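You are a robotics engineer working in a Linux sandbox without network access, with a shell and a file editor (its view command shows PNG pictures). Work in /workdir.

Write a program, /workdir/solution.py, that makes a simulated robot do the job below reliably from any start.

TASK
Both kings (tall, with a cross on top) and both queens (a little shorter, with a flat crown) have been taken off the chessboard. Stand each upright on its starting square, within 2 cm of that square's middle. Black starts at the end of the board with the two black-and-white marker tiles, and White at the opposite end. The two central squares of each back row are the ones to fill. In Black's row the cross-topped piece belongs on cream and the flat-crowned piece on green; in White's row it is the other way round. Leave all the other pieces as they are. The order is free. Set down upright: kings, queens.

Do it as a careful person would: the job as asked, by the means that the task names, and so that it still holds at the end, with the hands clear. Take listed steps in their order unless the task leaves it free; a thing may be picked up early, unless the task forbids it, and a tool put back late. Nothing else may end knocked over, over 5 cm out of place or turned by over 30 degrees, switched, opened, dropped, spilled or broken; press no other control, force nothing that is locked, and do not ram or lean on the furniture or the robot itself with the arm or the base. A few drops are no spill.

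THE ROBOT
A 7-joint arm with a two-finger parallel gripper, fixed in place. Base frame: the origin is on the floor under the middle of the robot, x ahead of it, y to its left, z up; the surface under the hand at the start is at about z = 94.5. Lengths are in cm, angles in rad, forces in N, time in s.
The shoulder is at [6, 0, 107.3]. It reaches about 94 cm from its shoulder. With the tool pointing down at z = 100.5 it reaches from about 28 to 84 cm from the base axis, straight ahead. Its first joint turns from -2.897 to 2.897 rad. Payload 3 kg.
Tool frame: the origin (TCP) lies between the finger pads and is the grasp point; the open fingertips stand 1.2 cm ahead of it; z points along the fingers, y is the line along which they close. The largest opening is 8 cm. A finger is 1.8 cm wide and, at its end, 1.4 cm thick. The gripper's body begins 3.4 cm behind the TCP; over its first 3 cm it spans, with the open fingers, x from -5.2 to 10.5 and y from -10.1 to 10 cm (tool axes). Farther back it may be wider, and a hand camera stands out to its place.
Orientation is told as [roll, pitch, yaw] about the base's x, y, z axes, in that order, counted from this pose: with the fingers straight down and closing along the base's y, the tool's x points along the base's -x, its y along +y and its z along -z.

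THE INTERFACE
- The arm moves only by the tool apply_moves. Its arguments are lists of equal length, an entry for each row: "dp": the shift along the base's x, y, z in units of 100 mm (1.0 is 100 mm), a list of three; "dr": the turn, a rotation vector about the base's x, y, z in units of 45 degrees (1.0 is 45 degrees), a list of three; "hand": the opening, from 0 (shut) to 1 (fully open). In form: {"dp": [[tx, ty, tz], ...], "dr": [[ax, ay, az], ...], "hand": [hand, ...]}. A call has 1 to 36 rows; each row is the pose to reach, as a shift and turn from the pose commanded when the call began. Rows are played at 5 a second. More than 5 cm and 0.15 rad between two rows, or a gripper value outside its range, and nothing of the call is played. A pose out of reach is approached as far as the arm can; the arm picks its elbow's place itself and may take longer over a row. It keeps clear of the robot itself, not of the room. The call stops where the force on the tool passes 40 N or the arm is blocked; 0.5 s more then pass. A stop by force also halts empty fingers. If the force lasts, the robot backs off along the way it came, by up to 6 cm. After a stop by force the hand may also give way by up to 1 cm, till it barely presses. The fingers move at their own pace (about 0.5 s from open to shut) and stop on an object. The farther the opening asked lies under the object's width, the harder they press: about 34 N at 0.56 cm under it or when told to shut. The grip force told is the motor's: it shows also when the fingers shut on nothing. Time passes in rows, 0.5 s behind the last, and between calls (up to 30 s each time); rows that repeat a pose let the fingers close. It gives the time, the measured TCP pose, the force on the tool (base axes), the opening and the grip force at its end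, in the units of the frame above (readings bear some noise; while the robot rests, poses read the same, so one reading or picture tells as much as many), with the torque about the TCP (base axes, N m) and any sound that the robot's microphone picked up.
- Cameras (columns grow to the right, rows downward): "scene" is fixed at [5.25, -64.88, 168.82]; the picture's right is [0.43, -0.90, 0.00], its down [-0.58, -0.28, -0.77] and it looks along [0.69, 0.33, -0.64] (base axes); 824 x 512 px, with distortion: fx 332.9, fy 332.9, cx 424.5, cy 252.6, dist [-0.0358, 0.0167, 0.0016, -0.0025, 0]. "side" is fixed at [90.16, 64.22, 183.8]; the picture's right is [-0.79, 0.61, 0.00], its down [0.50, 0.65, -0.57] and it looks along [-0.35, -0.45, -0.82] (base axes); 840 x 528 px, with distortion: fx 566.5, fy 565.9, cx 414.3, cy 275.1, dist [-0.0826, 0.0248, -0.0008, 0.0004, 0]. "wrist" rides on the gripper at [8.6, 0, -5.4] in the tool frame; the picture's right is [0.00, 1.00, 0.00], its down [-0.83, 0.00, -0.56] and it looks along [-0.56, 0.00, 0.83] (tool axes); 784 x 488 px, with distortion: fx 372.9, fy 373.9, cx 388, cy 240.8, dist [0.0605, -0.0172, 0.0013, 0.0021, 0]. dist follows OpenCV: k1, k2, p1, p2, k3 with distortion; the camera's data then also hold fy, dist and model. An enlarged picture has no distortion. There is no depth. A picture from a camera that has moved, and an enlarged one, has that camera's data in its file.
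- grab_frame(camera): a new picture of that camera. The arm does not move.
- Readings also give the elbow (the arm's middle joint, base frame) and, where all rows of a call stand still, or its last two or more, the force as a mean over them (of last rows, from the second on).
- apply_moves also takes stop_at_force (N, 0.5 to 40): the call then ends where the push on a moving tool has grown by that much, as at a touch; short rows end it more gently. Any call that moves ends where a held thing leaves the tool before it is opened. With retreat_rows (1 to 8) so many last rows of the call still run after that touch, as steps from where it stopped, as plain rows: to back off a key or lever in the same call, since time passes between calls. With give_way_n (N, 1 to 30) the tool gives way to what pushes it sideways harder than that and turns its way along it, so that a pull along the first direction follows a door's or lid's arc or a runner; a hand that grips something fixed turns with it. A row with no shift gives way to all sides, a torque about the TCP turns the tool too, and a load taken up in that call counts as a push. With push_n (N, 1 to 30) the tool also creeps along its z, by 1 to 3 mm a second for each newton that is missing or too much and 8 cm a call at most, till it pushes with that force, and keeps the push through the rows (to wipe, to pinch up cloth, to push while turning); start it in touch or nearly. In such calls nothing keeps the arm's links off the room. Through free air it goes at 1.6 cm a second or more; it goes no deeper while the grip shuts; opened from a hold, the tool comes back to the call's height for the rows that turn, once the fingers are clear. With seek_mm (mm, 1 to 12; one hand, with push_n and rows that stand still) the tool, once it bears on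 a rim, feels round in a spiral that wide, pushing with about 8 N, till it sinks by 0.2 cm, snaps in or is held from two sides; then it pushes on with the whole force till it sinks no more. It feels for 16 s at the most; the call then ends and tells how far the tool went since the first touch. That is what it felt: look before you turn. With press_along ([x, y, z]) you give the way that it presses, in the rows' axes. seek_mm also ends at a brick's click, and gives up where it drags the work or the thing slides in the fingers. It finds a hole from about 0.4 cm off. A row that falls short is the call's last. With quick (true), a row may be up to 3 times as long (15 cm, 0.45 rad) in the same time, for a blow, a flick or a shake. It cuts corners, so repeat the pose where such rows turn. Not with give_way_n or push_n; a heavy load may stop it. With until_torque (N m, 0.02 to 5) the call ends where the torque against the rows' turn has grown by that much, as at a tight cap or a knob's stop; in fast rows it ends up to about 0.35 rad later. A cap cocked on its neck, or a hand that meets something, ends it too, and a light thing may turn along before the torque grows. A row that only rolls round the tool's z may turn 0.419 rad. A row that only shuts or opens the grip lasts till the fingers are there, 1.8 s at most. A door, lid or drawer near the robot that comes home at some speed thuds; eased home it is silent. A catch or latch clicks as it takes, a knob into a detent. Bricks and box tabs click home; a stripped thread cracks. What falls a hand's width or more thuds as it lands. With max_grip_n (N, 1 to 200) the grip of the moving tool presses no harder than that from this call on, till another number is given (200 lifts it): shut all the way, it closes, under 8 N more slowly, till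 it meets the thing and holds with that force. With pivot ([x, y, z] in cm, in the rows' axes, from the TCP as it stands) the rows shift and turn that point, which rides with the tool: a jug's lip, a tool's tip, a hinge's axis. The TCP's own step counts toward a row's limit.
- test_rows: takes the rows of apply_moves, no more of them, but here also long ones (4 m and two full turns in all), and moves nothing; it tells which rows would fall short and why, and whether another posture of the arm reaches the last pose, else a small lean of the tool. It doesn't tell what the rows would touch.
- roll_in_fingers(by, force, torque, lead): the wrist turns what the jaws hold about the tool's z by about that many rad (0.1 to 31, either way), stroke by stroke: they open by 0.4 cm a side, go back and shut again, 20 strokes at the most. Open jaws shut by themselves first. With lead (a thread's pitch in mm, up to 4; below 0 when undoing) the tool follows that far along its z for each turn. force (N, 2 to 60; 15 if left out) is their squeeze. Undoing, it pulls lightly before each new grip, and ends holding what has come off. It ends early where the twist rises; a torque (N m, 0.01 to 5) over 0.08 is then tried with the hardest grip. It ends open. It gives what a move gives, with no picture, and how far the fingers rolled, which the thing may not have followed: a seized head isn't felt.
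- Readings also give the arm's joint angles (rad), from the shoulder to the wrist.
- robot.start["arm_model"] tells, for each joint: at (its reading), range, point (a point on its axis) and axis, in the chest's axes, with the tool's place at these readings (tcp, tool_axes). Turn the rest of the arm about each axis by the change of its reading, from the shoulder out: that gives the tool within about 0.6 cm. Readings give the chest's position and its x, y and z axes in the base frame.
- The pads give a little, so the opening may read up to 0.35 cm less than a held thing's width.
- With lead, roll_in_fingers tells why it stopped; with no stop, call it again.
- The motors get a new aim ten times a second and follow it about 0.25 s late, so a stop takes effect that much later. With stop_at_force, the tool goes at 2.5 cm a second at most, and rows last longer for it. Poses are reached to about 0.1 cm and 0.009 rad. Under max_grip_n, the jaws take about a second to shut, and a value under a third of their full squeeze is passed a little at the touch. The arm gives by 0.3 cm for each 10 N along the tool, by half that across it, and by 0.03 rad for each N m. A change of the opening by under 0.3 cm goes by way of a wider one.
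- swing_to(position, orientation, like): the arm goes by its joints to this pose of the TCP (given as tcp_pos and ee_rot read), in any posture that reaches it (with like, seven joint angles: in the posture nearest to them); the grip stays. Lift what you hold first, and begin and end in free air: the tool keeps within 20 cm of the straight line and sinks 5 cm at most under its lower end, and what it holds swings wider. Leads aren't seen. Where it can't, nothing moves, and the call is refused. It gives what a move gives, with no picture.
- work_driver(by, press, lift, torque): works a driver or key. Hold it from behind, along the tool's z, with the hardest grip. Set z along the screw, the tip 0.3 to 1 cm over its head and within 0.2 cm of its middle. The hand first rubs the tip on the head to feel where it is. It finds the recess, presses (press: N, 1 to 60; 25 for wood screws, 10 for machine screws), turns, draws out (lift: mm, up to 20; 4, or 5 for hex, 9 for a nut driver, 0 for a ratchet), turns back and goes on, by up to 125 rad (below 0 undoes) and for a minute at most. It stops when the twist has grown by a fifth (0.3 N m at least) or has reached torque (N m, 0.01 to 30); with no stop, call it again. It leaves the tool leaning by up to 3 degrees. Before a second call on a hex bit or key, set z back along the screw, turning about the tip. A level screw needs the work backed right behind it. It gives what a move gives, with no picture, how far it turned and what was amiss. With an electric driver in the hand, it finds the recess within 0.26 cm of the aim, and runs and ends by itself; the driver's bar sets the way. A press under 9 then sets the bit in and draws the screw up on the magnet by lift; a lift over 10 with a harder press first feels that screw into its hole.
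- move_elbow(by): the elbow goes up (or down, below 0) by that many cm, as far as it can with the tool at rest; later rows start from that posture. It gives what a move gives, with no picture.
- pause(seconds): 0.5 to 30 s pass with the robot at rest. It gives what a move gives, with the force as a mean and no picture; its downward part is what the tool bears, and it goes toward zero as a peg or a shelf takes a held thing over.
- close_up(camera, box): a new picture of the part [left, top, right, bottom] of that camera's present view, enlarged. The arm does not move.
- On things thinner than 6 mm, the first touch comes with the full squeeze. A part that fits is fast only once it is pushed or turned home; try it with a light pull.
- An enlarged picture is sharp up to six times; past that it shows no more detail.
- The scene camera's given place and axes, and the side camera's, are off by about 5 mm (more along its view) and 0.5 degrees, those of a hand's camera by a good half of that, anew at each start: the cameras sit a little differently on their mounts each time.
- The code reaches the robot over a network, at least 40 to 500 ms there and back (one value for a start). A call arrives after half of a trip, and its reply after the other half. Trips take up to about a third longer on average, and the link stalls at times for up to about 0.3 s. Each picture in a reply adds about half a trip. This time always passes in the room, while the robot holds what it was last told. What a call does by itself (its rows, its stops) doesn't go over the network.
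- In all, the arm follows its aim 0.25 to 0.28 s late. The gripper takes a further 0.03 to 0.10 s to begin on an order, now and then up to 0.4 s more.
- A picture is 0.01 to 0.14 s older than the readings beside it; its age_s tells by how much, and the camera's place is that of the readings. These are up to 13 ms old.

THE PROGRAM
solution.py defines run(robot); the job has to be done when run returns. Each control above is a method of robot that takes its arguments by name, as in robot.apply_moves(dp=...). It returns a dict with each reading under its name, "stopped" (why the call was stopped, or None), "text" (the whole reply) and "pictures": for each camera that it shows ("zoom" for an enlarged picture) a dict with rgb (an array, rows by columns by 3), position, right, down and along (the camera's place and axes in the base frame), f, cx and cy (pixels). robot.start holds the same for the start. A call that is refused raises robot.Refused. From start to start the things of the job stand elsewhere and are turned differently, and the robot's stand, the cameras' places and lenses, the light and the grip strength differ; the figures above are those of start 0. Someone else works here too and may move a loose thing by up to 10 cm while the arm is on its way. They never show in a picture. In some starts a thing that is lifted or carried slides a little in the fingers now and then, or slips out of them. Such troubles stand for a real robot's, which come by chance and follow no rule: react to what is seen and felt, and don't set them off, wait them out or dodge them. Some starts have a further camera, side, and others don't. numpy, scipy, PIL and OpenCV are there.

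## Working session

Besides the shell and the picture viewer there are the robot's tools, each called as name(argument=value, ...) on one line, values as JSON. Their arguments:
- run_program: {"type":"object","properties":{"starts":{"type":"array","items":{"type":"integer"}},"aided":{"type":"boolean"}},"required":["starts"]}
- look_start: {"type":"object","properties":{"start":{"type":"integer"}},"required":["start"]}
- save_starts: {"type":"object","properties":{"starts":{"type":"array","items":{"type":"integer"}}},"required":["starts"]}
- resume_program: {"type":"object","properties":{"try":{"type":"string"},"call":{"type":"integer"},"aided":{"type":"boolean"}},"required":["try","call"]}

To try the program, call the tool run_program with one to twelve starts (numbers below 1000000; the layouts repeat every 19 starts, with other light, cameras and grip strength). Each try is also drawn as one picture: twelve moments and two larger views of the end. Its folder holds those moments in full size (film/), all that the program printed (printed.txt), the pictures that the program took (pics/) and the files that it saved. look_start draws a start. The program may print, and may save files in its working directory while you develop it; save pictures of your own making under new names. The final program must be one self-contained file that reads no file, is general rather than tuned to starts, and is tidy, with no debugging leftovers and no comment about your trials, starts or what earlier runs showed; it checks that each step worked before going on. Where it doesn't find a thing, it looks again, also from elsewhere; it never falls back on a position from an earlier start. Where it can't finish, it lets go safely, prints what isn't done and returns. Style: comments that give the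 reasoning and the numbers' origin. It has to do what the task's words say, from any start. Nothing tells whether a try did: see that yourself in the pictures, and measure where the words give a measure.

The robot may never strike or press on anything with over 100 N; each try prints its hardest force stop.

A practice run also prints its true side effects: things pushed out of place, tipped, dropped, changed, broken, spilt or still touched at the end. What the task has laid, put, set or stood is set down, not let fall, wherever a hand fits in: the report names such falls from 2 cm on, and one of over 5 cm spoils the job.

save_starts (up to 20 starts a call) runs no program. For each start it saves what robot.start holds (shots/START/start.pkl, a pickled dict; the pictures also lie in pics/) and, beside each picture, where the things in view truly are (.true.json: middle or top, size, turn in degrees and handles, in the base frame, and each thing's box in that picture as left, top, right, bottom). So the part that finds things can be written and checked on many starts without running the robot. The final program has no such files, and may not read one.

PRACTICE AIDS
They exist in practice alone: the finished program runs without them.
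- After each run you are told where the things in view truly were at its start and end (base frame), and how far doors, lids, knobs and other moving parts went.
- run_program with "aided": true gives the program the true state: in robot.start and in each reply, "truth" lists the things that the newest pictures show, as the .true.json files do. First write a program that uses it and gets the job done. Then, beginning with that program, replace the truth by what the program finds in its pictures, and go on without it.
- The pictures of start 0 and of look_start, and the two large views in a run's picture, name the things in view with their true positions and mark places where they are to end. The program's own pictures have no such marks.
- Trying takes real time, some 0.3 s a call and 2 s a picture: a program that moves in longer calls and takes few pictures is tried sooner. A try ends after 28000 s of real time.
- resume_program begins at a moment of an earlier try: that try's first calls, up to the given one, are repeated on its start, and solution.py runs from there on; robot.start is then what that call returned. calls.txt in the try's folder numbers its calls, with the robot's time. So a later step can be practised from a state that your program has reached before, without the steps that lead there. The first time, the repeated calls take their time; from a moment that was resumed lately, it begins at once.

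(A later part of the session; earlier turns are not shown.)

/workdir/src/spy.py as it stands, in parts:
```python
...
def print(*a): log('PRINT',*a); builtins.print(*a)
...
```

```bash
cd /workdir && cat src/e_arm.py src/c_x_piece.py
```

```text
# ---------------------------------------------------------------------------------------------
# Moving
# ---------------------------------------------------------------------------------------------
# Ample for a chess piece.  Squeezed with 20 N or more, a collar can dig into a pad and cling.
GRIP_FORCE = 12


class Setback(Exception):
    """A step didn't go as planned; the job looks again and plans anew."""


class Unreachable(Setback):
    """The arm can't make a move, and has touched nothing in trying."""


class Arm:
    """The robot's controls in terms of tool poses, with the newest readings."""

    def __init__(self, robot):
        self.robot = robot
        self.opening = min(robot.start["gripper_width"], 8.0)
        self._read(robot.start)
        self.aim = self.position, self.axes

    def _read(self, reply):
        self.position = np.array(reply["tcp_pos"], float)
        self.axes = Rotation.from_euler("xyz", reply["ee_rot"]).as_matrix() @ TOOL_DOWN
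        self.joints = np.array(reply["joint angles"], float)
        self.width = reply["gripper_width"]

    def _call(self, control, goal, **arguments):
        """Runs a control that is to end at the goal pose.  Returns why it didn't, or None."""
        try:
            reply = control(**arguments)
        except self.robot.Refused as refusal:
            raise Unreachable(f"a move was refused ({refusal})") from refusal
        self._read(reply)
        off = np.linalg.norm(self.position - goal[0])
        # Rows count from the commanded pose: the one asked for, unless the call was cut short.
        short = reply["stopped"] or "out of reach" in reply["text"] or off > 0.8
        self.aim = (self.position, self.axes) if short else goal
        return reply["stopped"] or ("it fell short" if off > 1.5 else None)

    def _play(self, positions, axes, **options):
        """Plays the poses as rows, 36 to a call."""
        for first in range(0, len(positions), 36):
            rows = slice(first, first + 36)
            shifts = (positions[rows] - self.aim[0]) / 10
            turns = Rotation.from_matrix(axes[rows] @ self.aim[1].T).as_rotvec() / (np.pi / 4)
            stopped = self._call(self.robot.apply_moves, (positions[rows][-1], axes[rows][-1]),
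                                 dp=shifts.tolist(), dr=turns.tolist(),
                                 hand=[self.opening / 8] * len(shifts), **options)
            if stopped:
                return stopped
        return None

    def move(self, points, axes=None, step=2.0, **options):
        """Goes straight from point to point, `step` cm a row at most, and turns to the axes for
        each, if there are any.  Returns why it ended early, or None."""
        poses = [self.aim, *zip(points, itertools.repeat(self.aim[1]) if axes is None else axes)]
        positions, turned = [], []
        for (start, start_axes), (end, end_axes) in zip(poses, poses[1:]):
            twist = Rotation.from_matrix(end_axes @ start_axes.T).as_rotvec()
            rows = int(max(np.linalg.norm(end - start) / step, np.linalg.norm(twist) / 0.1)) + 1
            share = np.arange(1, rows + 1)[:, None] / rows
            positions.append(start + share * (end - start))
            turned.append(turn(share * twist) @ start_axes)
        return self._play(np.vstack(positions), np.vstack(turned), **options)

    def must_move(self, points, axes=None, step=2.0, **options):
        stopped = self.move(points, axes, step, **options)
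        if stopped:
            raise Setback(f"a move ended early ({stopped})")

    def settle(self, position):
        """Takes out the 0.1 to 0.4 cm that the arm is left off by after a longer move."""
        for _ in range(2):
            error = position - self.position
            if np.linalg.norm(error) > 0.12:
                self.must_move([self.aim[0] + error])
                self.aim = position, self.aim[1]

    def set_fingers(self, opening):
        """Three rows and the rest behind them outlast the fingers' lag and travel."""
        self.opening = opening
        for _ in range(2):      # a call may be cut short by news of an earlier slip
            if not self._play(np.tile(self.aim[0], (3, 1)), np.tile(self.aim[1], (3, 1, 1)),
                              max_grip_n=GRIP_FORCE):
                break

    @property
    def holding(self):
        """The pieces are between 0.4 (a king's cross) and 3.2 (foot) wide; empty fingers read 0."""
        return self.opening == 0 and 0.15 < self.width < 3.3

    def carry(self, position, axes):
        """Takes an upright hand to another upright pose, on an arc round the shoulder.  Only
        friction keeps a piece from sliding out sideways, so each stretch of up to 80 cm eases in
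        and out over a whole call: that pulls on it with under a hundredth of its weight."""
        (goal,), _ = solve_arm(position, axes)
        # The hand turns the way round that keeps the last joint within its range.
        spin = Rotation.from_matrix(axes @ self.aim[1].T).as_rotvec()[2]
        spin = np.unwrap([(goal - self.joints) @ [1, 0, 1, 0, 0, 0, -1], spin])[1]
        start, end = (np.array([bearing(p), reach(p), p[2]]) for p in (self.aim[0], position))
        length = np.linalg.norm((end - start) * [max(start[1], end[1]), 1, 1])
        stretches = int(max(length / 80, abs(spin) / 3)) + 1
        ease = (1 - np.cos(np.arange(1, 37) * np.pi / 36)) / 2
        share = (np.arange(stretches)[:, None] + ease).reshape(-1, 1) / stretches
        angle, radius, height = (start + share * (end - start)).T
        positions = np.c_[(SHOULDER + radius[:, None] * heading(angle))[:, :2], height]
        stopped = self._play(positions, turn(share * spin * UP) @ self.aim[1])
        if stopped:
            raise Setback(f"a carry ended early ({stopped})")

    def travel(self, position, axes):
        """Goes by the joints to a pose in free air.  A long swing may stray or be refused, so
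        the big joints go 0.9 rad at a time.  Where the hand would sag on the way, the shoulder
        lifts it and the wrist keeps it from tilting."""
        (goal,), (found,) = solve_arm(position, axes)
        if not found:
            raise Unreachable("a pose is out of reach")
        legs = int(np.abs(goal - self.joints)[:4].max() / 0.9) + 1
        for lift in (0, 0.1, 0.2, 0.3, 0.45):
            stops = np.linspace(self.joints, goal, max(legs, 3 if lift else 1) + 1)
            between = stops[1:-1]
            raised = np.minimum(lift, between[:, 1] - farthest_back(between[:, 0]))
            between[:, 1] -= raised
            between[:, 5] = np.minimum(between[:, 5] + raised, JOINT_MAX[5])
            heights = lowest(np.linspace(stops[:-1], stops[1:], 7, axis=1).reshape(-1, 7))
            if heights.min() > min(heights[0], heights[-1], SAFE_HEIGHT) - 0.5:
                break
        for joints in stops[1:]:
            self._swing(joints)

    def _swing(self, joints, halvings=2):
        """Swings to a posture.  If that is refused, it goes in halves, which stray less."""
        tool = link_frames(joints)[0, 6]
        angles = Rotation.from_matrix(tool[:3, :3] @ TOOL_DOWN).as_euler("xyz")
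        try:
            stopped = self._call(self.robot.swing_to, (tool[:3, 3], tool[:3, :3]),
                                 position=tool[:3, 3].tolist(), orientation=angles.tolist(),
                                 like=joints.tolist())
        except Unreachable:
            if not halvings:
                raise
            for stop in ((self.joints + joints) / 2, joints):
                self._swing(stop, halvings - 1)
            return
        if stopped:
            raise Setback(f"a swing ended early ({stopped})")


# ---------------------------------------------------------------------------------------------
# Finding pieces by their outlines
# ---------------------------------------------------------------------------------------------
def doubled(tangents):
    """Directions across an outline with these tangents, in the form of `edge_field`."""
    x, y = unit(tangents).T
    return np.c_[y ** 2 - x ** 2, -2 * x * y]


def outline(piece, view, count):
    """Points of the piece that make up its outline in this view, their heights along it, and
    the directions across the outline.  None if the piece is out of the picture."""
    across = unit(np.cross(piece.axis, piece.foot - view.position))
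    angles = np.arange(32)[:, None] * np.pi / 16
    circle = np.cos(angles) * across + np.sin(angles) * np.cross(piece.axis, across)
    heights, radii = PROFILE[piece.kind].T
    rings = piece.point(heights[:, None, None]) + radii[:, None, None] * circle
    pixels = view.project(rings)
    low, high = pixels.min((0, 1)), pixels.max((0, 1))
    if low.min() < -400 or high.min() < -50 or (low > np.add(view.free.shape[::-1], 50)).any():
        return None
    # The body is drawn enlarged, slice by slice, and its border is traced.
    scale = 280 / (high - low).max()
    canvas = np.zeros((300, 300), np.uint8)
    drawn = np.rint((pixels - low) * scale + 10).astype(np.int32)
    for lower, upper in zip(drawn, drawn[1:]):
        cv2.fillConvexPoly(canvas, cv2.convexHull(np.vstack([lower, upper])), 1)
    border = cv2.findContours(canvas, cv2.RETR_EXTERNAL, cv2.CHAIN_APPROX_NONE)[0][0][:, 0]
    at = np.arange(count) * len(border) // count
    tangents = border[(at + 5) % len(border)] - border[at - 5]
    border = (border[at] - 10) / scale + low
    # Each point of the border lies as deep as the nearest point of the rings.
    nearest = ((border[:, None] - pixels.reshape(-1, 2)) ** 2).sum(-1).argmin(1)
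    depths = (rings.reshape(-1, 3)[nearest] - view.position) @ view.axes[:, 2]
    rays = np.c_[(border - view.centre) / view.focus, np.ones(count)] @ view.axes.T
    points = view.position + depths[:, None] * rays
    return points, (points - piece.foot) @ piece.axis, doubled(tangents)


def agreement(piece, view, trials, count):
    """For trial changes (n, 6) of the piece's foot and axis: how well the picture's edges run
    along its outline (1 all round, about 0 by chance), and the share of it that is in sight."""
    found = outline(piece, view, count)
    if found is None:
        return np.zeros((2, len(trials)))
    points, heights, across = found
    edges, seen = view.sample(view.edges, points + trials[:, None, :3]
                              + heights[:, None] * trials[:, None, 3:])
    return np.array([((edges * across).sum(-1) * seen).mean(1), seen.mean(1)])


def fit(piece, views, moves, stiffness=0.0):
    """The piece moved to where its outline fits best, with its score.  Each row of `moves` is
    the largest change of foot and axis to try in one direction; ever finer grids span them.
    Each cm that the foot moves has to gain `stiffness` in score."""
    count = 31 if len(moves) == 2 else 15
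    steps = np.array(list(itertools.product(np.linspace(-1, 1, count), repeat=len(moves))))
    first = piece.foot
    for share in (1, 0.25, 0.08):
        trials = share * steps @ moves
        total, seen = sum(agreement(piece, view, trials, 80) for view in views)
        scores = total / np.maximum(seen, 0.8)      # a fifth of it may be out of sight
        moved = np.linalg.norm(piece.foot + trials[:, :3] - first, axis=1)
        best = np.argmax(scores - stiffness * moved)
        piece = replace(piece, foot=piece.foot + trials[best, :3],
                        axis=unit(piece.axis + trials[best, 3:]), score=scores[best])
    return piece


def fit_resting(piece, views):
    """A piece at rest is sought up to 1.2 from where it is thought to be, well short of the next
    square; a lying one may also be turned about its middle."""
    moves = 1.2 * np.eye(2, 6)
    if not piece.standing:
        aside = 0.12 * np.cross(UP, piece.axis)
        moves = np.vstack([moves, np.r_[-4.3 * aside, aside]])
    return fit(piece, views, moves)


def fit_held(piece, view, arm):
    """A held piece may have slid along itself and swung about the pads.  One view tells these
    apart only roughly, so it takes clear edges to move the piece."""
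    lever = (arm.position - piece.foot) @ piece.axis
    sideways, forward = arm.axes[:, 1], unit(np.cross(arm.axes[:, 1], piece.axis))
    swings = [np.r_[-lever * way, way] * angle for way, angle in ((forward, 0.15), (sideways, 0.1))]
    return fit(piece, [view], np.array([np.r_[1.7 * piece.axis, 0, 0, 0], *swings]), 0.12)


def lightness(piece, views):
    """The median grey level (0 to 255) down the middle of the piece."""
    points = piece.point(np.linspace(0.5, 8, 16)[:, None])
    levels = [log[seen].mean(-1) for log, seen in (view.sample(view.log, points) for view in views)]
    return np.exp(np.median(np.concatenate(levels))) - 12


def identify(guess, views, board):
    """The king or queen that best explains the views near a guess.  A lying one may also be the
    other way round, or rest on something; that gains it 0.1 in score, and 0.03 at most if not.
    Black pieces read under 50 in any light, white ones over 90."""
    def best(options):
        fits = [fit_resting(replace(p, kind=kind), views) for p in options for kind in PROFILE]
        return max(fits, key=lambda p: p.score - 0.06 * (p.point(4.3)[2] > board.table_z + 1.4))

    if guess.standing:
        piece = best([guess])
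    else:
        piece = best(guess.laid(guess.point(4.3), guess.direction + k * np.pi, board, ends)
                     for k in (0, 1) for ends in ((0, 0), (0, 2.5), (2.5, 0)))
    if not guess.standing and len(views) > 1:       # it takes two views to tell heights well
        piece = best(piece.laid(piece.point(4.3), piece.direction, board, ends) for ends in RESTS)
    if piece.score > 0.3:
        piece.colour = "white" if lightness(piece, views) > 66 else "black"
    return piece


def peaks(scores, points, board):
    """Up to eight best spots of a map that lie beside the board, in reach and 3 cm apart."""
    scores = scores * (board.distance(points) > 1) * (reach(points) < FARTHEST)
    for _ in range(8):
        at = np.unravel_index(scores.argmax(), scores.shape)
        if scores[at] > 0.3:        # clutter gets this far, so each spot is looked at closely
            yield at
        scores[np.linalg.norm(points - points[at], axis=-1) < 3] = 0


def scan_standing(views, board):
    """Guesses at pieces that stand on the table: each kind's outline is tried every 0.3 cm."""
    step, cell = 0.3, 27        # the outline is drawn anew every 27 steps
    feet = plane(*(np.arange(*span, step) for span in SEARCH), board.table_z)
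    best = np.zeros(feet.shape[:2])
    for kind in PROFILE:
        total, weight = np.zeros((2,) + feet.shape[:2])
        for view in views:
            maps = np.zeros((2,) + feet.shape[:2], np.float32)
            for r, c in itertools.product(*(range(0, n, cell) for n in feet.shape[:2])):
                part = feet[r:r + cell, c:c + cell]
                middle = part.mean((0, 1))
                # Beyond 75 cm a stem is under 5 pixels wide.
                if reach(middle) < FARTHEST + 5 and np.linalg.norm(middle - view.position) < 75:
                    shifts = (part - middle).reshape(-1, 3)
                    found = agreement(Piece("", kind, middle), view, np.c_[shifts, 0 * shifts], 40)
                    maps[:, r:r + cell, c:c + cell] = found.reshape(2, *part.shape[:2])
            usable = maps[1] > 0.6
            total += cv2.dilate(maps[0], np.ones((3, 3))) * usable      # a view may be a step off
            weight += maps[1] * usable
        best = np.maximum(best, total / (weight + 0.3))     # several views count more than one
    return [Piece("", "king", feet[at], score=best[at]) for at in peaks(best, feet, board)]


def scan_lying(views, board, height):
    """Guesses at lying pieces whose middle is about that high over the table: their side outline
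    is tried every 5 degrees on a top view at that height."""
    step, half = 0.15, 34
    points = plane(*(np.arange(*span, step) for span in SEARCH), board.table_z + height)
    samples = []
    for view in views:
        log, seen = view.sample(view.log, points)
        # Only within 53 degrees of straight down does a lying piece keep its outline.
        steep = unit(view.position - points)[..., 2] > 0.6
        samples.append((edge_field(log), (seen & steep)[..., None]))
    edges = mean_over_views(samples, doubt=0.5)
    heights = np.linspace(0.1, 8.3, 42)
    radii = np.mean([np.interp(heights, *profile.T) for profile in PROFILE.values()], 0)
    end = np.linspace(-1.4, 1.4, 15)
    sides = [np.c_[heights, radii], np.c_[heights, -radii], np.c_[0 * end, end]]
    shape = np.vstack(sides) - (4.3, 0)
    tangents = np.vstack([np.gradient(side, axis=0) for side in sides])
    best, angles = np.zeros((2,) + points.shape[:2])
    for angle in np.radians(np.arange(0, 360, 5)):
        spin = turn(angle * UP)[:2, :2]
        pattern = np.zeros((2 * half + 1, 2 * half + 1, 2), np.float32)
        columns, rows = np.rint(shape @ spin.T / step).astype(int).T + half
        pattern[rows, columns] = doubled(tangents @ spin.T) / len(shape)
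        scores = sum(cv2.filter2D(edges[..., k], -1, pattern[..., k]) for k in (0, 1))
        angles[scores > best] = angle
        best = np.maximum(best, scores)
    return [Piece("", "king", score=best[at]).laid(points[at], angles[at], board)
            for at in peaks(best, points, board)]
```

```bash
cd /workdir && cat src/spy.py src/x_topple.py src/x_resume.py src/x_moved.py; cat src/c_v_view.py
```

```text
# ======== development harness (not part of the final program) ========
import pickle, time, builtins
_log=open('log.txt','w')
def log(*a): _log.write(' '.join(map(str,a))+'\n'); _log.flush()
def print(*a): log('PRINT',*a); builtins.print(*a)
def r1(x): return np.round(np.asarray(x,float),1).tolist()
KEYS=('time','tcp_pos','ee_rot','wrist_force','torque','gripper_width','finger_force','joint angles','elbow','chest position','chest axes','mean force',"joints allow a turn about the tool's z of")
class Spy:
    def __init__(s,robot): s.r=robot; s.start=robot.start; s.Refused=robot.Refused; s.truth=robot.start.get('truth',[]); s.last=robot.start; s.n=0; s.prev=None; s.pic=None
    def royals(s): return [t for t in s.truth if t['name'] in('chess king','chess queen')]
    def __getattr__(s,name):
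        def call(**kw):
            try: r=getattr(s.r,name)(**kw)
            except s.Refused as e: log('REFUSED',name,kw,'from',s.last['joint angles'],s.last['tcp_pos'],e); raise
            s.n+=1
            if 'truth' in r: s.truth=r['truth']
            if name=='grab_frame': s.pic=r['pictures']['wrist']
            if 'tcp_pos' in r:
                s.last=r
                extra=[l for l in r['text'].split('\n') if l.split(':')[0] not in KEYS and not l.startswith(('hardest press','stops so far')) and 'changed by as much' not in l]
                if extra: log('     !',s.n,name,r['time'],r['tcp_pos'],'w',r['gripper_width'],extra)
            R=s.royals()
            if len(R)==4:
                if s.prev:
                    for a,b in zip(s.prev,R):
                        d=np.subtract(b['centre'],a['centre'])
                        near=min(np.linalg.norm(np.subtract(b['centre'],s.last['tcp_pos'])),np.linalg.norm(np.subtract(a['centre'],s.tcp)))
                        if np.linalg.norm(d)>0.5 and (near>6 or b['tilt']>20): log('   MOVED',s.n,name,s.last['time'],b['name'],a['centre'],'->',b['centre'],'tilt',b['tilt'],'tcp',s.tcp,s.last['tcp_pos'])
                s.prev=R; s.tcp=s.last['tcp_pos']
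            return r
        return call
def r2(x): return np.round(np.asarray(x,float),2).tolist()
_carry=Arm.carry
def carry(s,p,a):
    t=s.robot.last['time']; _carry(s,p,a); log('  carried',f"{s.robot.last['time']-t:.1f}s",'off',r2(s.position-p),'dq',r2(s.joints-solve_arm(p,a)[0][0]))
Arm.carry=carry
class DevJob(Job):
    shots=0; tag='x'
    def true(s,point):
        R=s.robot.royals()
        if not R: return ''
        t=min(R,key=lambda t:np.linalg.norm(np.array(t['centre'])-point))
        return f"[true {t['name'][6:]} d={r1(np.array(t['centre'])-point)} tilt {t['tilt']}]"
    def desc(s,p): return f"{p.name} {r1(p.foot)} {'' if p.standing else 'lying '+str(r1(p.axis))} s={p.score:.2f} "+s.true(p.point(4.85 if p.kind=='king' else 4.3))
    def at(s): return f"#{s.robot.n} t={s.robot.last['time']}"
    def picture(s):
        v=super().picture(); p=dict(s.robot.pic); p['rgb']=cv2.imencode('.jpg',p['rgb'],[cv2.IMWRITE_JPEG_QUALITY,97])[1]; a=s.arm
        pickle.dump(dict(pic=p,truth=s.robot.truth,position=a.position,axes=a.axes,width=a.width,joints=a.joints,mount=s.mount,board=s.board and vars(s.board)),open(f's{s.shots:03d}_{s.tag}.pkl','wb')); s.shots+=1
        return v
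    def survey(s): s.tag='survey'; log('survey',s.at()); r=super().survey(); s.tag='board'; return r
    def find_board(s):
        r=super().find_board(); log('board',r1(s.board.middle),r1(np.degrees(s.board.yaw)),len(s.board.empty),s.at()); return r
    def find_pieces(s,v): s.tag='local'; return super().find_pieces(v)
    def examine(s,g):
        s.tag='examine'; old=dict(s.pieces); n=s.shots; super().examine(g)
        log(f'  examine s{n}',r1(g.foot),'' if g.standing else 'lying',f'{g.score:.2f} ->',*[s.desc(p) for k,p in s.pieces.items() if old.get(k) is not p])
    def confirm(s,p):
        s.tag='confirm'; n=s.shots; ok=super().confirm(p)
        log(f'  confirm s{n} x{s.shots-n}',s.desc(s.pieces[p.name]) if ok else 'LOST '+s.desc(p)); return ok
    def plan(s):
        t=time.process_time(); r=super().plan()
        if r: log('PLAN',r[0].name,r1(reach(r[0].foot)),'->' if r[3] else 'HOP',r1(r[1].foot),r1(reach(r[1].foot)),r1(r[2].grip),r1([r[2].worth,(r[3] or r[2]).worth]),f'{time.process_time()-t:.1f}s',s.at())
        else: log('PLAN none',s.at())
        return r
    def take(s,p,w):
        s.tag='near'; super().take(p,w); log('  taken w',s.arm.width,s.true(s.arm.position+s.arm.axes@(s.held.point(4.85 if p.kind=='king' else 4.3))),s.at())
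    def put(s,t,w): s.tag='hover'; super().put(t,w); log('  put',s.true(t+4.5*UP),s.at())
    def hop(s,t): super().hop(t); log('  hopped',s.true(t+4.5*UP),s.at())
    def release(s):
        log('  release at',s.way and r1(s.arm.position-s.way.path[3]),'w',s.arm.width,'F',s.robot.last['wrist_force'],s.true(s.arm.position-2.5*UP),'dq',s.way and r2(s.arm.joints-solve_arm(s.way.path[3],s.way.axes[3])[0][0]),'q4',s.arm.joints[3]); super().release()
def run(robot):
    job=DevJob(Spy(robot)); job.work(); log('END',job.at(),job.shots)
def run(real):
    robot=Spy(real); arm=Arm(robot)
    arm.move([np.r_[arm.position[:2],130]],step=4)
    R=robot.royals(); rng=np.random.default_rng(int(abs(robot.start['tcp_pos'][0]*1000+robot.start['pictures']['wrist']['f']*100)))
    sq=[t for t in robot.truth if t['name'].startswith('square')]
    board=Board(np.mean([t['top'] for t in sq],0),np.radians(sq[0]['yaw']))
    P=[Piece('',t['name'][6:],np.r_[t['centre'][:2],94.5]) for t in R]
    done=0
    for i in rng.permutation(len(P)):
        p=P[i]; others=[q for q in P if q is not p]
        for _ in range(30):
            d=heading(rng.uniform(0,2*np.pi)); end=p.foot+9*d
            if board.distance(end)>5 and end[0]>36 and reach(end)<90 and all(min(np.linalg.norm(q.foot-p.foot-k*d) for k in (-3,3,6,9))>5 for q in others): break
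        else: continue
        a=replace(p,foot=p.foot-3.5*d); ways=Ways(a,board,[(8.6,l) for l in (0,10,20,30,40,50)],hop=6*d).best(others)
        if not ways: continue
        way=max(ways.values(),key=lambda w:w.worth)
        arm.travel(way.path[0],way.axes); arm.opening=0
        arm.move(way.path[1:],way.axes); arm.move([way.path[3]+6.5*d],step=1); arm.move([way.path[1]+6*d,way.path[0]+6*d]); arm.set_fingers(4)
        robot.pause(seconds=3); log('TOPPLED',i,p.kind,r1(p.foot),r1(d),robot.royals()[i]['centre'],robot.royals()[i]['tilt'])
        done+=1
        if done==2: break
    arm.move([np.r_[(arm.position[:2]-SHOULDER[:2])*0.7+SHOULDER[:2],130]],step=4)
    robot.start=dict(robot.last); job=DevJob(robot); job.work(); log('END',job.at(),job.shots)
class Resumed(DevJob):
    def find_board(s):
        at=s.arm.position.copy(); first=s.board is None; v=super().find_board()
        if first:
            for name in ROYALS:
                p=Piece(*name.split()); p.foot=s.board.home(p); s.confirm(p)
            s.lost={'black king':Piece('black','king',np.r_[at[:2],94.5])}
            s.stands=[np.array(x) for x in STANDS[s.board.middle[1]>0]]
        return v
STANDS={True:[(60,-20,94.5),(62,-12,94.5),(90,-10,94.5)],False:[(30,-30,94.5),(25,-35,94.5),(63,-60,94.5)]}
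def run(robot):
    job=Resumed(Spy(robot)); job.work(); log('END',job.at(),job.shots)
class MovedJob(DevJob):
    """Falsifies the program's beliefs as if a piece, and later the board, had been moved after the last look."""
    plans=0
    def plan(s):
        s.plans+=1
        rng=np.random.default_rng(int(abs(s.robot.start['pictures']['wrist']['f']*1000))+s.plans)
        if s.plans in (1,4):
            for name,p in list(s.pieces.items()):
                if s.at_home(p): continue
                for _ in range(50):
                    d=rng.uniform(2,10)*heading(rng.uniform(0,7))
                    if s.board.distance(p.foot+d)>4 and 28<reach(p.foot+d)<90 and all(np.linalg.norm(q.foot-p.foot-d)>4 for q in s.pieces.values() if q is not p): break
                s.pieces[name]=q=replace(p,foot=p.foot+d)
                r=super().plan()
                if r and r[0] is q: log('FAKE piece',name,r1(d)); return r
                s.pieces[name]=p
        if s.plans==3:
            d=rng.uniform(1.5,3)*heading(rng.uniform(0,7)); log('FAKE board',r1(d))
            for name,p in list(s.pieces.items()):
                if s.at_home(p): s.pieces[name]=replace(p,foot=p.foot+d)
            s.board=replace(s.board,middle=s.board.middle+d); s.targets={}
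        return super().plan()
def run(robot):
    job=MovedJob(Spy(robot)); job.work(); log('END',job.at(),job.shots)


# ---------------------------------------------------------------------------------------------
# Pictures
# ---------------------------------------------------------------------------------------------
def edge_field(log):
    """Per pixel, the direction across the edge there as a vector of twice its angle, so that it
    doesn't matter which side is lighter: in the steel table's glare a white piece is the darker.
    Its length goes from 0 in grain (slopes of 0.01) to 1 on a clear edge (0.1)."""
    down, right = np.gradient(cv2.GaussianBlur(log, (0, 0), 1.0), axis=(0, 1))
    doubled = np.dstack([(right ** 2 - down ** 2).mean(-1), (2 * right * down).mean(-1)])
    return doubled / ((right ** 2 + down ** 2).mean(-1, keepdims=True) + 0.03 ** 2)


class View:
    """A picture of the hand camera, freed of its distortion, and the camera's place."""

    def __init__(self, picture, arm):
        self.focus = np.array([picture["f"], picture.get("fy", picture["f"])])
        self.centre = np.array([picture["cx"], picture["cy"]])
        lens = np.diag([*self.focus, 1.0])
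        lens[:2, 2] = self.centre
        bend = np.array(picture.get("dist", np.zeros(5)), float)
        rgb = np.ascontiguousarray(picture["rgb"], np.uint8)
        self.told = (np.array(picture["position"], float),
                     np.array([picture[k] for k in ("right", "down", "along")], float).T)
        self.position, self.axes = self.told
        # Logarithms make contrasts the same in any light; the 12 keeps grain in the dark small.
        self.log = np.log(cv2.undistort(rgb, lens, bend).astype(np.float32) + 12)
        self.edges = edge_field(self.log)
        self.free = cv2.undistort(np.full(rgb.shape[:2], 255, np.uint8), lens, bend) // 255
        # The fingers hide what lies behind them; 0.3 wider covers the camera's error.
        for middle, half in hand_boxes(arm.width)[len(HAND_BOXES):]:
            corners = arm.position + (middle + (half + 0.3) * CORNERS) @ arm.axes.T
            cv2.fillConvexPoly(self.free, cv2.convexHull(self.project(corners).astype(np.int32)), 0)
        self.free = cv2.erode(self.free, np.ones((5, 5)), borderValue=0)

    def remount(self, error):
        """Applies the camera's error on its mount: a shift and a turn in its own axes."""
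        position, axes = self.told
        self.position, self.axes = position + axes @ error[:3], axes @ turn(error[3:])

    def project(self, points):
        """Pixels of points; those behind the camera land far outside the picture."""
        local = (points - self.position) @ self.axes
        pixels = local[..., :2] / np.maximum(local[..., 2:], 0.5) * self.focus + self.centre
        return np.where(local[..., 2:] > 0.5, pixels, -1e4)

    def sample(self, image, points):
        """The image's values where the points show, and whether they do."""
        pixels = self.project(points).astype(np.float32)
        rows = pixels.reshape(len(pixels), -1, 2)
        values = cv2.remap(image, rows, None, cv2.INTER_LINEAR)
        seen = cv2.remap(self.free, rows, None, cv2.INTER_NEAREST) > 0
        return values.reshape(pixels.shape[:-1] + image.shape[2:]), seen.reshape(pixels.shape[:-1])
```

```bash
cd /workdir && ls runs | tail -25 && ls runs/037_start1905 runs/041_start1905 | head -60 && sed -n 70,105p runs/037_start1905/calls.txt | cut -c1-220
```

```text
036_start317
036_start318
036_start319
036_start320
036_start321
036_start322
036_start608
037_start1901
037_start1902
037_start1904
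037_start1905
037_start1907
037_start1908
037_start1911
037_start1913
037_start1915
037_start1918
038_start1905
038_start3
039_start0
039_start11
039_start15
039_start4
040_start1902
041_start1905
runs/037_start1905:
calls.txt
film
film.png
pics
printed.txt
solution.py

runs/041_start1905:
calls.txt
film
film.png
log.txt
pics
printed.txt
s000_survey.pkl
s001_survey.pkl
s002_survey.pkl
s003_survey.pkl
s004_survey.pkl
s005_survey.pkl
s006_survey.pkl
s007_survey.pkl
s008_survey.pkl
s009_survey.pkl
s010_survey.pkl
s011_survey.pkl
s012_board.pkl
s013_board.pkl
s014_board.pkl
s015_confirm.pkl
s016_confirm.pkl
s017_confirm.pkl
s018_confirm.pkl
s019_confirm.pkl
s020_confirm.pkl
s021_confirm.pkl
s022_confirm.pkl
s023_confirm.pkl
s024_confirm.pkl
s025_local.pkl
s026_local.pkl
s027_local.pkl
s028_examine.pkl
s029_examine.pkl
s030_examine.pkl
s031_examine.pkl
s032_examine.pkl
s033_examine.pkl
s034_examine.pkl
s035_examine.pkl
s036_examine.pkl
s037_examine.pkl
s038_examine.pkl
s039_examine.pkl
s040_examine.pkl
s041_examine.pkl
s042_examine.pkl
s043_examine.pkl
s044_examine.pkl
70 149.3 s swing_to
71 151.2 s swing_to
72 151.5 s grab_frame
73 155.7 s swing_to
74 157.7 s apply_moves
75 157.9 s grab_frame
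76 161.3 s apply_moves
77 162.3 s apply_moves
78 164.9 s apply_moves
79 168.0 s apply_moves
80 170.5 s swing_to
81 172.1 s swing_to
82 172.4 s grab_frame
83 178.7 s apply_moves
84 182.1 s apply_moves
85 183.6 s apply_moves
86 186.4 s apply_moves
87 188.2 s swing_to
88 188.5 s grab_frame
89 190.7 s swing_to
90 191.0 s grab_frame
91 193.3 s swing_to
92 193.5 s grab_frame
93 198.1 s swing_to
94 200.1 s swing_to
95 202.2 s swing_to
96 204.2 s apply_moves
97 204.4 s grab_frame
98 207.8 s apply_moves
99 210.4 s apply_moves
100 214.0 s apply_moves
101 214.9 s swing_to
102 216.4 s apply_moves
103 220.8 s swing_to
104 221.1 s grab_frame
105 223.9 s swing_to
```

```bash
cd /workdir && cut -c1-220 runs/041_start1905/log.txt | head -80; cat runs/037_start1905/printed.txt | head
```

```text
     ! 1 apply_moves 209.6 [56.65, -60.91, 121.1] w 4.0 ['out of reach, approached as far as the arm can: row 2 (row 2: the arm is stretched; short by 2.2 cm and 0.0 rad)']
survey #1 t=209.6
board [70.6, -22.4, 98.1] 316.0 33 #34 t=269.8
  confirm s15 x3 LOST white king [62.4, -33.6, 98.1]  s=0.00 [true king d=[0.1, -0.6, 0.2] tilt 4]
  confirm s18 x1 white queen [59.7, -30.9, 98.1]  s=0.74 [true queen d=[-0.1, -0.0, 0.0] tilt 0]
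  confirm s19 x3 LOST black king [81.5, -13.9, 98.1]  s=0.00 [true queen d=[-21.9, -17.0, -0.5] tilt 0]
  confirm s22 x3 LOST black queen [78.7, -11.2, 98.1]  s=0.00 [true queen d=[-19.1, -19.7, 0.0] tilt 0]
  examine s28 [68.5, -54.3, 94.5]  0.76 -> black queen [68.8, -54.2, 94.5]  s=0.85 [true queen d=[0.0, -0.1, 0.0] tilt 0]
  examine s30 [17.2, 7.2, 94.5]  0.34 ->
  examine s31 [41.5, 88.2, 94.5]  0.32 ->
  examine s32 [5.8, -10.5, 94.5]  0.32 ->
  examine s33 [63.7, 72.0, 94.5]  0.32 ->
  examine s35 [95.8, 41.4, 94.5]  0.31 ->
  examine s36 [59.1, -45.6, 96.1] lying 0.57 -> black king [58.9, -45.6, 96.1] lying [-0.4, 0.9, -0.1] s=0.60 [true king d=[0.1, -0.1, 0.0] tilt 95]
  examine s38 [74.1, 53.6, 96.1] lying 0.47 ->
  examine s40 [84.9, 59.7, 96.1] lying 0.45 ->
  examine s40 [68.2, 64.9, 96.1] lying 0.44 ->
  examine s42 [62.9, 72.6, 96.1] lying 0.44 ->
  examine s44 [61.1, 72.4, 96.1] lying 0.44 ->
  examine s44 [44.0, 69.6, 96.1] lying 0.43 ->
  examine s46 [65.4, 57.7, 96.1] lying 0.42 ->
  examine s48 [73.2, 54.0, 96.1] lying 0.46 ->
  examine s50 [83.4, 59.3, 96.1] lying 0.45 ->
  examine s50 [65.6, 66.3, 96.1] lying 0.45 ->
  examine s52 [72.9, 79.7, 96.1] lying 0.44 ->
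  examine s52 [60.3, 71.5, 96.1] lying 0.44 ->
  examine s52 [43.8, 68.7, 96.1] lying 0.43 ->
  examine s54 [62.2, 71.7, 96.1] lying 0.43 ->
survey #128 t=623.9
  examine s68 [71.5, 48.3, 94.5]  0.38 ->
  examine s70 [78.1, 50.7, 94.5]  0.38 ->
  examine s72 [73.9, 50.1, 94.5]  0.38 ->
  examine s74 [79.6, 53.7, 94.5]  0.37 ->
  examine s76 [36.1, 89.4, 94.5]  0.37 ->
  examine s78 [41.2, 73.2, 94.5]  0.35 ->
  examine s79 [101.2, 2.4, 94.5]  0.33 ->
  examine s80 [85.9, 58.7, 96.1] lying 0.48 ->
  examine s80 [73.8, 51.2, 96.1] lying 0.45 ->
  examine s82 [70.2, 45.0, 96.1] lying 0.45 ->
  examine s84 [87.0, 39.6, 96.1] lying 0.44 ->
  examine s84 [39.5, 98.2, 96.1] lying 0.44 ->
  examine s84 [76.5, 49.6, 96.1] lying 0.44 -> white king [77.1, 49.7, 96.1] lying [0.8, 0.6, 0.2] s=0.56 [true queen d=[-21.2, -83.5, 5.2] tilt 0]
  examine s85 [87.3, 59.2, 96.1] lying 0.44 ->
  examine s85 [84.9, 57.8, 96.1] lying 0.49 ->
  examine s85 [69.4, 44.7, 96.1] lying 0.47 ->
  examine s87 [86.1, 58.4, 96.1] lying 0.45 ->
  examine s87 [72.3, 49.0, 96.1] lying 0.44 ->
  examine s89 [39.1, 97.0, 96.1] lying 0.44 ->
  examine s89 [74.4, 51.8, 96.1] lying 0.43 ->
survey #201 t=860.4
  examine s103 [78.1, 50.7, 94.5]  0.41 ->
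  examine s105 [73.6, 50.1, 94.5]  0.38 ->
  examine s107 [101.2, 2.4, 94.5]  0.35 ->
  examine s109 [71.2, 48.3, 94.5]  0.32 ->
  examine s111 [75.7, 52.5, 94.5]  0.31 ->
  examine s113 [85.9, 58.7, 96.1] lying 0.47 ->
  examine s113 [73.8, 51.4, 96.1] lying 0.46 ->
  examine s115 [73.4, -59.7, 96.1] lying 0.46 ->
  examine s116 [63.7, 69.9, 96.1] lying 0.45 ->
  examine s116 [86.9, 39.7, 96.1] lying 0.45 ->
  examine s116 [70.2, 45.0, 96.1] lying 0.45 ->
  examine s118 [84.6, 59.8, 96.1] lying 0.44 ->
  examine s118 [84.9, 57.8, 96.1] lying 0.48 ->
  examine s118 [69.3, 44.7, 96.1] lying 0.47 ->
  examine s120 [72.9, -59.2, 96.1] lying 0.46 ->
  examine s121 [59.6, 53.6, 96.1] lying 0.46 ->
  examine s123 [72.5, 49.4, 96.1] lying 0.45 ->
  examine s125 [63.2, 68.7, 96.1] lying 0.45 ->
  examine s125 [86.4, 38.5, 96.1] lying 0.44 ->
  examine s125 [86.1, 58.4, 96.1] lying 0.44 ->
PLAN black queen 82.9 HOP [54.9, -52.8, 94.5] 72.0 [6.8, -20.0] [1.3, 1.3] 5.0s #277 t=1102.4
  taken w 1.47 [true queen d=[-0.1, 0.1, 0.0] tilt 1] #283 t=1136.9
  release at [0.0, -0.0, 0.1] w 1.47 F [-0.2, 0.3, 1.0] [true queen d=[-0.1, 0.0, -0.0] tilt 0] dq [0.03, 0.0, -0.03, 0.0, 0.02, -0.0, -0.01] q4 1.754
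  hopped [true queen d=[-0.0, 0.0, -0.2] tilt 0] #287 t=1151.8
  confirm s126 x1 black queen [54.9, -52.7, 94.5]  s=0.86 [true queen d=[0.0, -0.1, 0.0] tilt 0]
  confirm s127 x1 black king [59.0, -45.5, 96.1] lying [-0.4, 0.9, -0.1] s=0.66 [true king d=[0.0, -0.1, 0.0] tilt 95]
  confirm s128 x0 LOST white king [77.1, 49.7, 96.1] lying [0.8, 0.6, 0.2] s=0.56 [true queen d=[-21.2, -83.5, 5.2] tilt 0]
  examine s131 [77.8, 51.9, 94.5]  0.34 ->
  examine s133 [85.9, 58.5, 96.1] lying 0.56 ->
  examine s133 [73.5, 48.2, 96.1] lying 0.54 ->
Setback: a swing ended early (the held thing left the tool; the commanded pose is now the measured one).
Setback: a move ended early (stopped in row 11: the held thing left the tool; the commanded pose is now the measured one).
Not done: the black king wasn't found.
```

```bash
cd /workdir && grep -vE "examine s[0-9]+ .*->$" runs/041_start1905/log.txt | cut -c1-230 | sed -n 14,90p; sed -n 40,70p runs/037_start1905/calls.txt | tr '\n' ';'; echo; sed -n 100,190p runs/037_start1905/calls.txt | tr '\n' ';'
```

```text
  taken w 1.47 [true queen d=[-0.1, 0.1, 0.0] tilt 1] #283 t=1136.9
  release at [0.0, -0.0, 0.1] w 1.47 F [-0.2, 0.3, 1.0] [true queen d=[-0.1, 0.0, -0.0] tilt 0] dq [0.03, 0.0, -0.03, 0.0, 0.02, -0.0, -0.01] q4 1.754
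  hopped [true queen d=[-0.0, 0.0, -0.2] tilt 0] #287 t=1151.8
  confirm s126 x1 black queen [54.9, -52.7, 94.5]  s=0.86 [true queen d=[0.0, -0.1, 0.0] tilt 0]
  confirm s127 x1 black king [59.0, -45.5, 96.1] lying [-0.4, 0.9, -0.1] s=0.66 [true king d=[0.0, -0.1, 0.0] tilt 95]
  confirm s128 x0 LOST white king [77.1, 49.7, 96.1] lying [0.8, 0.6, 0.2] s=0.56 [true queen d=[-21.2, -83.5, 5.2] tilt 0]
  examine s153 [76.6, 48.6, 96.1] lying 0.48 -> white king [77.1, 49.7, 96.1] lying [0.8, 0.6, 0.2] s=0.55 [true queen d=[-21.2, -83.6, 5.2] tilt 0]
survey #348 t=1423.3
survey #423 t=1668.7
PLAN black queen 71.8 -> [78.7, -11.2, 98.1] 73.5 [6.8, 0.0] [1.6, 1.4] 1.0s #489 t=1866.6
  taken w 1.4 [true queen d=[-0.0, -0.0, 0.0] tilt 0] #496 t=1890.8
  carried 8.0s off [-0.04, -0.07, -0.12] dq [-0.15, 0.01, 0.33, 0.02, -0.23, -0.0, 0.07]
  release at [-0.0, -0.1, 0.0] w 1.4 F [0.5, 0.1, -0.4] [true queen d=[0.0, -0.0, 0.0] tilt 0] dq [-0.26, 0.03, 0.4, 0.0, -0.26, 0.01, 0.12] q4 1.185
  put [true queen d=[0.1, -0.2, -0.2] tilt 0] #504 t=1916.1
  confirm s215 x1 black queen [78.8, -11.3, 98.1]  s=0.84 [true queen d=[0.0, -0.1, 0.0] tilt 0]
  confirm s216 x1 black king [58.9, -45.6, 96.1] lying [-0.4, 0.9, -0.1] s=0.65 [true king d=[0.0, -0.1, 0.0] tilt 95]
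  confirm s217 x0 LOST white king [77.1, 49.7, 96.1] lying [0.8, 0.6, 0.2] s=0.55 [true queen d=[-2.0, -64.1, 5.2] tilt 0]
survey #562 t=2129.5
survey #621 t=2306.0
  examine s297 [76.8, 47.9, 96.1] lying 0.44 -> white king [77.2, 49.6, 96.1] lying [0.8, 0.6, 0.2] s=0.54 [true queen d=[-2.1, -63.9, 5.2] tilt 0]
  examine s298 [73.5, 52.5, 96.1] lying 0.43 -> white king [82.2, 56.5, 100.1] lying [-0.6, -0.5, -0.6] s=0.55 [true queen d=[-0.3, -65.5, 5.1] tilt 0]
PLAN black king 69.9 -> [21.2, -32.9, 96.1] 36.3 [5.2, -90.0] [0.7, 1.5] 5.9s #690 t=2561.0
   MOVED 698 apply_moves 2592.8 chess king [56.9, -41.3, 95.7] -> [56.7, -41.9, 95.7] tilt 95 tcp [56.69, -41.05, 96.29] [56.75, -40.99, 96.29]
  taken w 1.7 [true king d=[0.1, -0.6, 0.0] tilt 95] #698 t=2592.8
   MOVED 699 apply_moves 2596.6 chess king [56.7, -41.9, 95.7] -> [56.8, -41.2, 114.8] tilt 95 tcp [56.75, -40.99, 96.29] [56.79, -40.3, 115.35]
   MOVED 700 swing_to 2598.3 chess king [56.8, -41.2, 114.8] -> [40.1, -38.0, 117.9] tilt 95 tcp [56.79, -40.3, 115.35] [40.44, -37.11, 118.47]
   MOVED 701 swing_to 2600.0 chess king [40.1, -38.0, 117.9] -> [25.6, -30.5, 114.7] tilt 96 tcp [40.44, -37.11, 118.47] [26.18, -29.84, 115.26]
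   MOVED 703 apply_moves 2608.6 chess king [25.6, -30.5, 114.6] -> [25.2, -30.6, 96.5] tilt 95 tcp [26.18, -29.84, 115.26] [25.7, -30.07, 97.1]
   MOVED 704 apply_moves 2611.8 chess king [25.2, -30.6, 96.5] -> [25.2, -30.8, 95.7] tilt 95 tcp [25.7, -30.07, 97.1] [25.74, -30.17, 96.29]
  release at [0.1, -0.0, 0.0] w 1.6 F [0.4, 0.5, 1.5] [true king d=[-0.5, -0.6, 1.9] tilt 95] dq [0.03, 0.0, -0.03, -0.0, -0.02, -0.0, 0.01] q4 2.798
  put [true king d=[3.9, 2.3, -4.9] tilt 95] #706 t=2617.1
  confirm s302 x1 black king [21.3, -33.6, 96.1] lying [0.8, 0.6, -0.1] s=0.79 [true king d=[-0.0, -0.0, 0.0] tilt 95]
  confirm s303 x0 LOST white king [82.2, 56.5, 100.1] lying [-0.6, -0.5, -0.6] s=0.55 [true queen d=[-0.3, -65.5, 5.1] tilt 0]
  examine s321 [74.9, 50.8, 96.1] lying 0.48 -> white king [76.9, 49.5, 96.1] lying [0.7, 0.6, 0.4] s=0.52 [true queen d=[-1.6, -63.9, 4.6] tilt 0]
PLAN black king 36.9 -> [30.0, -32.0, 94.5] 40.0 [6.7, -50.0] [0.6, 0.3] 4.8s #757 t=2812.8
  taken w 1.67 [true king d=[-0.1, -0.0, 0.0] tilt 95] #763 t=2842.9
   MOVED 764 apply_moves 2846.9 chess king [25.0, -30.6, 95.7] -> [29.5, -27.0, 116.3] tilt 95 tcp [26.56, -29.41, 96.2] [31.02, -25.84, 116.8]
   MOVED 765 swing_to 2848.6 chess king [29.5, -27.0, 116.3] -> [23.3, -22.9, 113.3] tilt 65 tcp [31.02, -25.84, 116.8] [24.7, -22.6, 114.65]
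   MOVED 766 swing_to 2850.2 chess king [23.3, -22.9, 113.3] -> [25.3, -23.0, 113.1] tilt 32 tcp [24.7, -22.6, 114.65] [25.73, -23.28, 114.96]
     ! 767 swing_to 2852.4 [23.9, -32.76, 116.79] w 0.01 ['heard: thud, thud', 'stopped: the held thing left the tool; the commanded pose is now the measured one']
   MOVED 767 swing_to 2852.4 chess king [25.3, -23.0, 113.1] -> [38.2, -20.2, 95.7] tilt 95 tcp [25.73, -23.28, 114.96] [23.9, -32.76, 116.79]
PRINT Setback: a swing ended early (the held thing left the tool; the commanded pose is now the measured one).
  release at None w 0.01 F [0.4, 0.0, 1.2] [true king d=[14.3, 12.6, -18.6] tilt 95] dq None q4 2.578
  confirm s328 x3 LOST black king [23.9, -32.8, 94.5]  s=0.82 [true king d=[14.3, 12.6, -3.6] tilt 95]
  confirm s331 x0 LOST white king [76.9, 49.5, 96.1] lying [0.7, 0.6, 0.4] s=0.52 [true queen d=[-1.6, -63.9, 4.6] tilt 0]
PLAN none #831 t=3075.7
  confirm s357 x1 white queen [59.7, -30.9, 98.1]  s=0.71 [true queen d=[-0.1, -0.0, 0.0] tilt 0]
  confirm s358 x1 black queen [78.8, -11.3, 98.1]  s=0.85 [true queen d=[0.0, -0.1, 0.0] tilt 0]
PRINT Not done: the white king wasn't found.
PRINT Not done: the black king wasn't found.
END #836 t=3093.1 359
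40 85.4 s swing_to;41 85.7 s grab_frame;42 88.2 s swing_to;43 90.3 s swing_to;44 90.5 s grab_frame;45 93.9 s swing_to;46 94.1 s grab_frame;47 98.2 s swing_to;48 98.4 s grab_frame;49 102.3 s swing_to;50 102.5 s grab_frame;51 110.1 s swing_to;52 112.1 s apply_moves;53 112.3 s grab_frame;54 115.7 s apply_moves;55 116.7 s apply_moves;56 119.4 s apply_moves;57 122.6 s apply_moves;58 125.5 s swing_to;59 125.7 s grab_frame;60 131.3 s apply_moves;61 134.7 s apply_moves;62 136.3 s apply_moves;63 139.0 s apply_moves;64 140.9 s swing_to;65 141.1 s grab_frame;66 143.7 s swing_to;67 143.9 s grab_frame;68 146.2 s swing_to;69 146.4 s grab_frame;70 149.3 s swing_to;
100 214.0 s apply_moves;101 214.9 s swing_to;102 216.4 s apply_moves;103 220.8 s swing_to;104 221.1 s grab_frame;105 223.9 s swing_to;106 224.1 s grab_frame;107 228.4 s swing_to;108 228.7 s grab_frame;109 231.5 s swing_to;110 231.8 s grab_frame;111 234.2 s swing_to;112 234.4 s grab_frame;113 237.7 s swing_to;114 237.9 s grab_frame;115 241.7 s swing_to;116 242.0 s grab_frame;117 255.7 s swing_to;118 256.0 s grab_frame;119 259.9 s swing_to;120 260.1 s grab_frame;121 271.4 s swing_to;122 273.6 s apply_moves;123 273.8 s grab_frame;124 277.2 s apply_moves;125 278.2 s apply_moves;126 281.4 s apply_moves;127 284.2 s apply_moves;128 285.9 s apply_moves;129 287.9 s apply_moves;130 290.3 s swing_to;131 290.6 s grab_frame;132 293.8 s swing_to;133 294.1 s grab_frame;134 296.7 s swing_to;135 297.0 s grab_frame;136 301.6 s swing_to;137 301.9 s grab_frame;138 304.0 s swing_to;139 304.2 s grab_frame;140 308.5 s swing_to;141 308.8 s grab_frame;142 315.2 s swing_to;143 315.5 s grab_frame;144 327.5 s swing_to;145 329.6 s swing_to;146 329.8 s grab_frame;147 332.1 s swing_to;148 333.8 s swing_to;149 334.0 s grab_frame;150 337.8 s swing_to;151 338.1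 s grab_frame;152 342.3 s swing_to;153 342.6 s grab_frame;154 346.3 s swing_to;155 346.5 s grab_frame;156 350.5 s swing_to;157 350.8 s grab_frame;158 354.8 s swing_to;159 355.1 s grab_frame;160 359.5 s swing_to;161 359.8 s grab_frame;162 361.6 s swing_to;163 361.8 s grab_frame;164 363.9 s swing_to;165 364.1 s grab_frame;166 366.2 s swing_to;167 366.5 s grab_frame;168 368.8 s swing_to;169 369.1 s grab_frame;170 371.1 s swing_to;171 371.4 s grab_frame;172 373.8 s swing_to;173 374.1 s grab_frame;174 376.3 s swing_to;175 376.6 s grab_frame;176 378.8 s swing_to;177 379.1 s grab_frame;178 381.4 s swing_to;179 381.6 s grab_frame;180 387.0 s swing_to;181 387.2 s grab_frame;182 390.3 s swing_to;183 390.6 s grab_frame;184 392.9 s swing_to;185 393.1 s grab_frame;186 396.0 s swing_to;187 396.2 s grab_frame;188 409.7 s swing_to;189 409.9 s grab_frame;190 412.4 s swing_to;
```

View /workdir/runs/037_start1905/film.png

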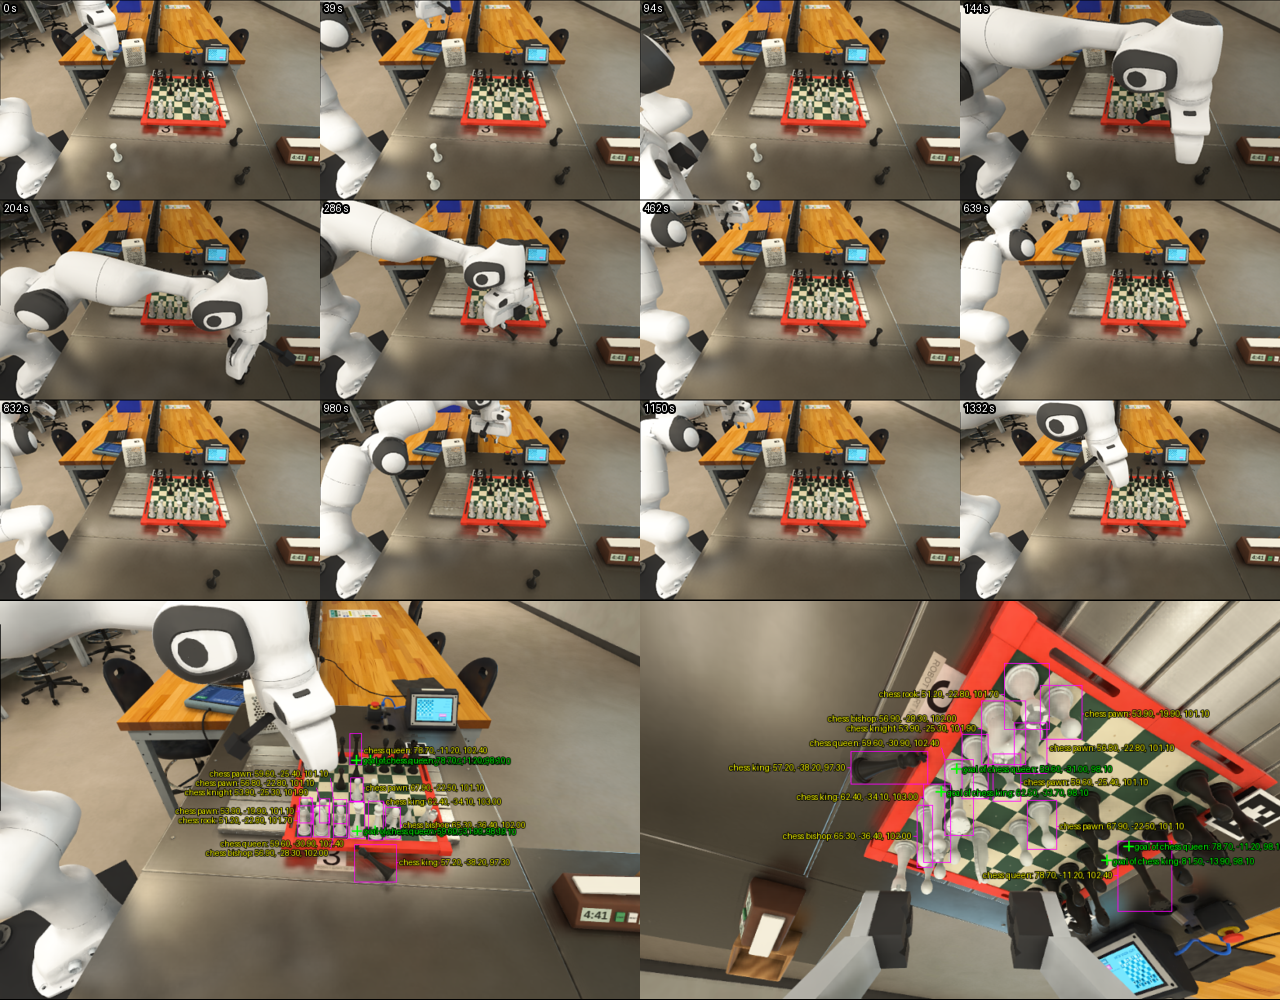

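```bash
cd /workdir && cat > solution.py <<'EOF'
def run(robot):
    s=robot.start
    print(s['time'],s['tcp_pos'],s['ee_rot'],s['gripper_width'],s['wrist_force'],s.get('stopped'))
    r=robot.grab_frame(camera='wrist')
    for t in r['truth']:
        if t['name'] in('chess king','chess queen'): print(t['name'],t['centre'],t['tilt'])
EOF
```

```text
(no output)
```

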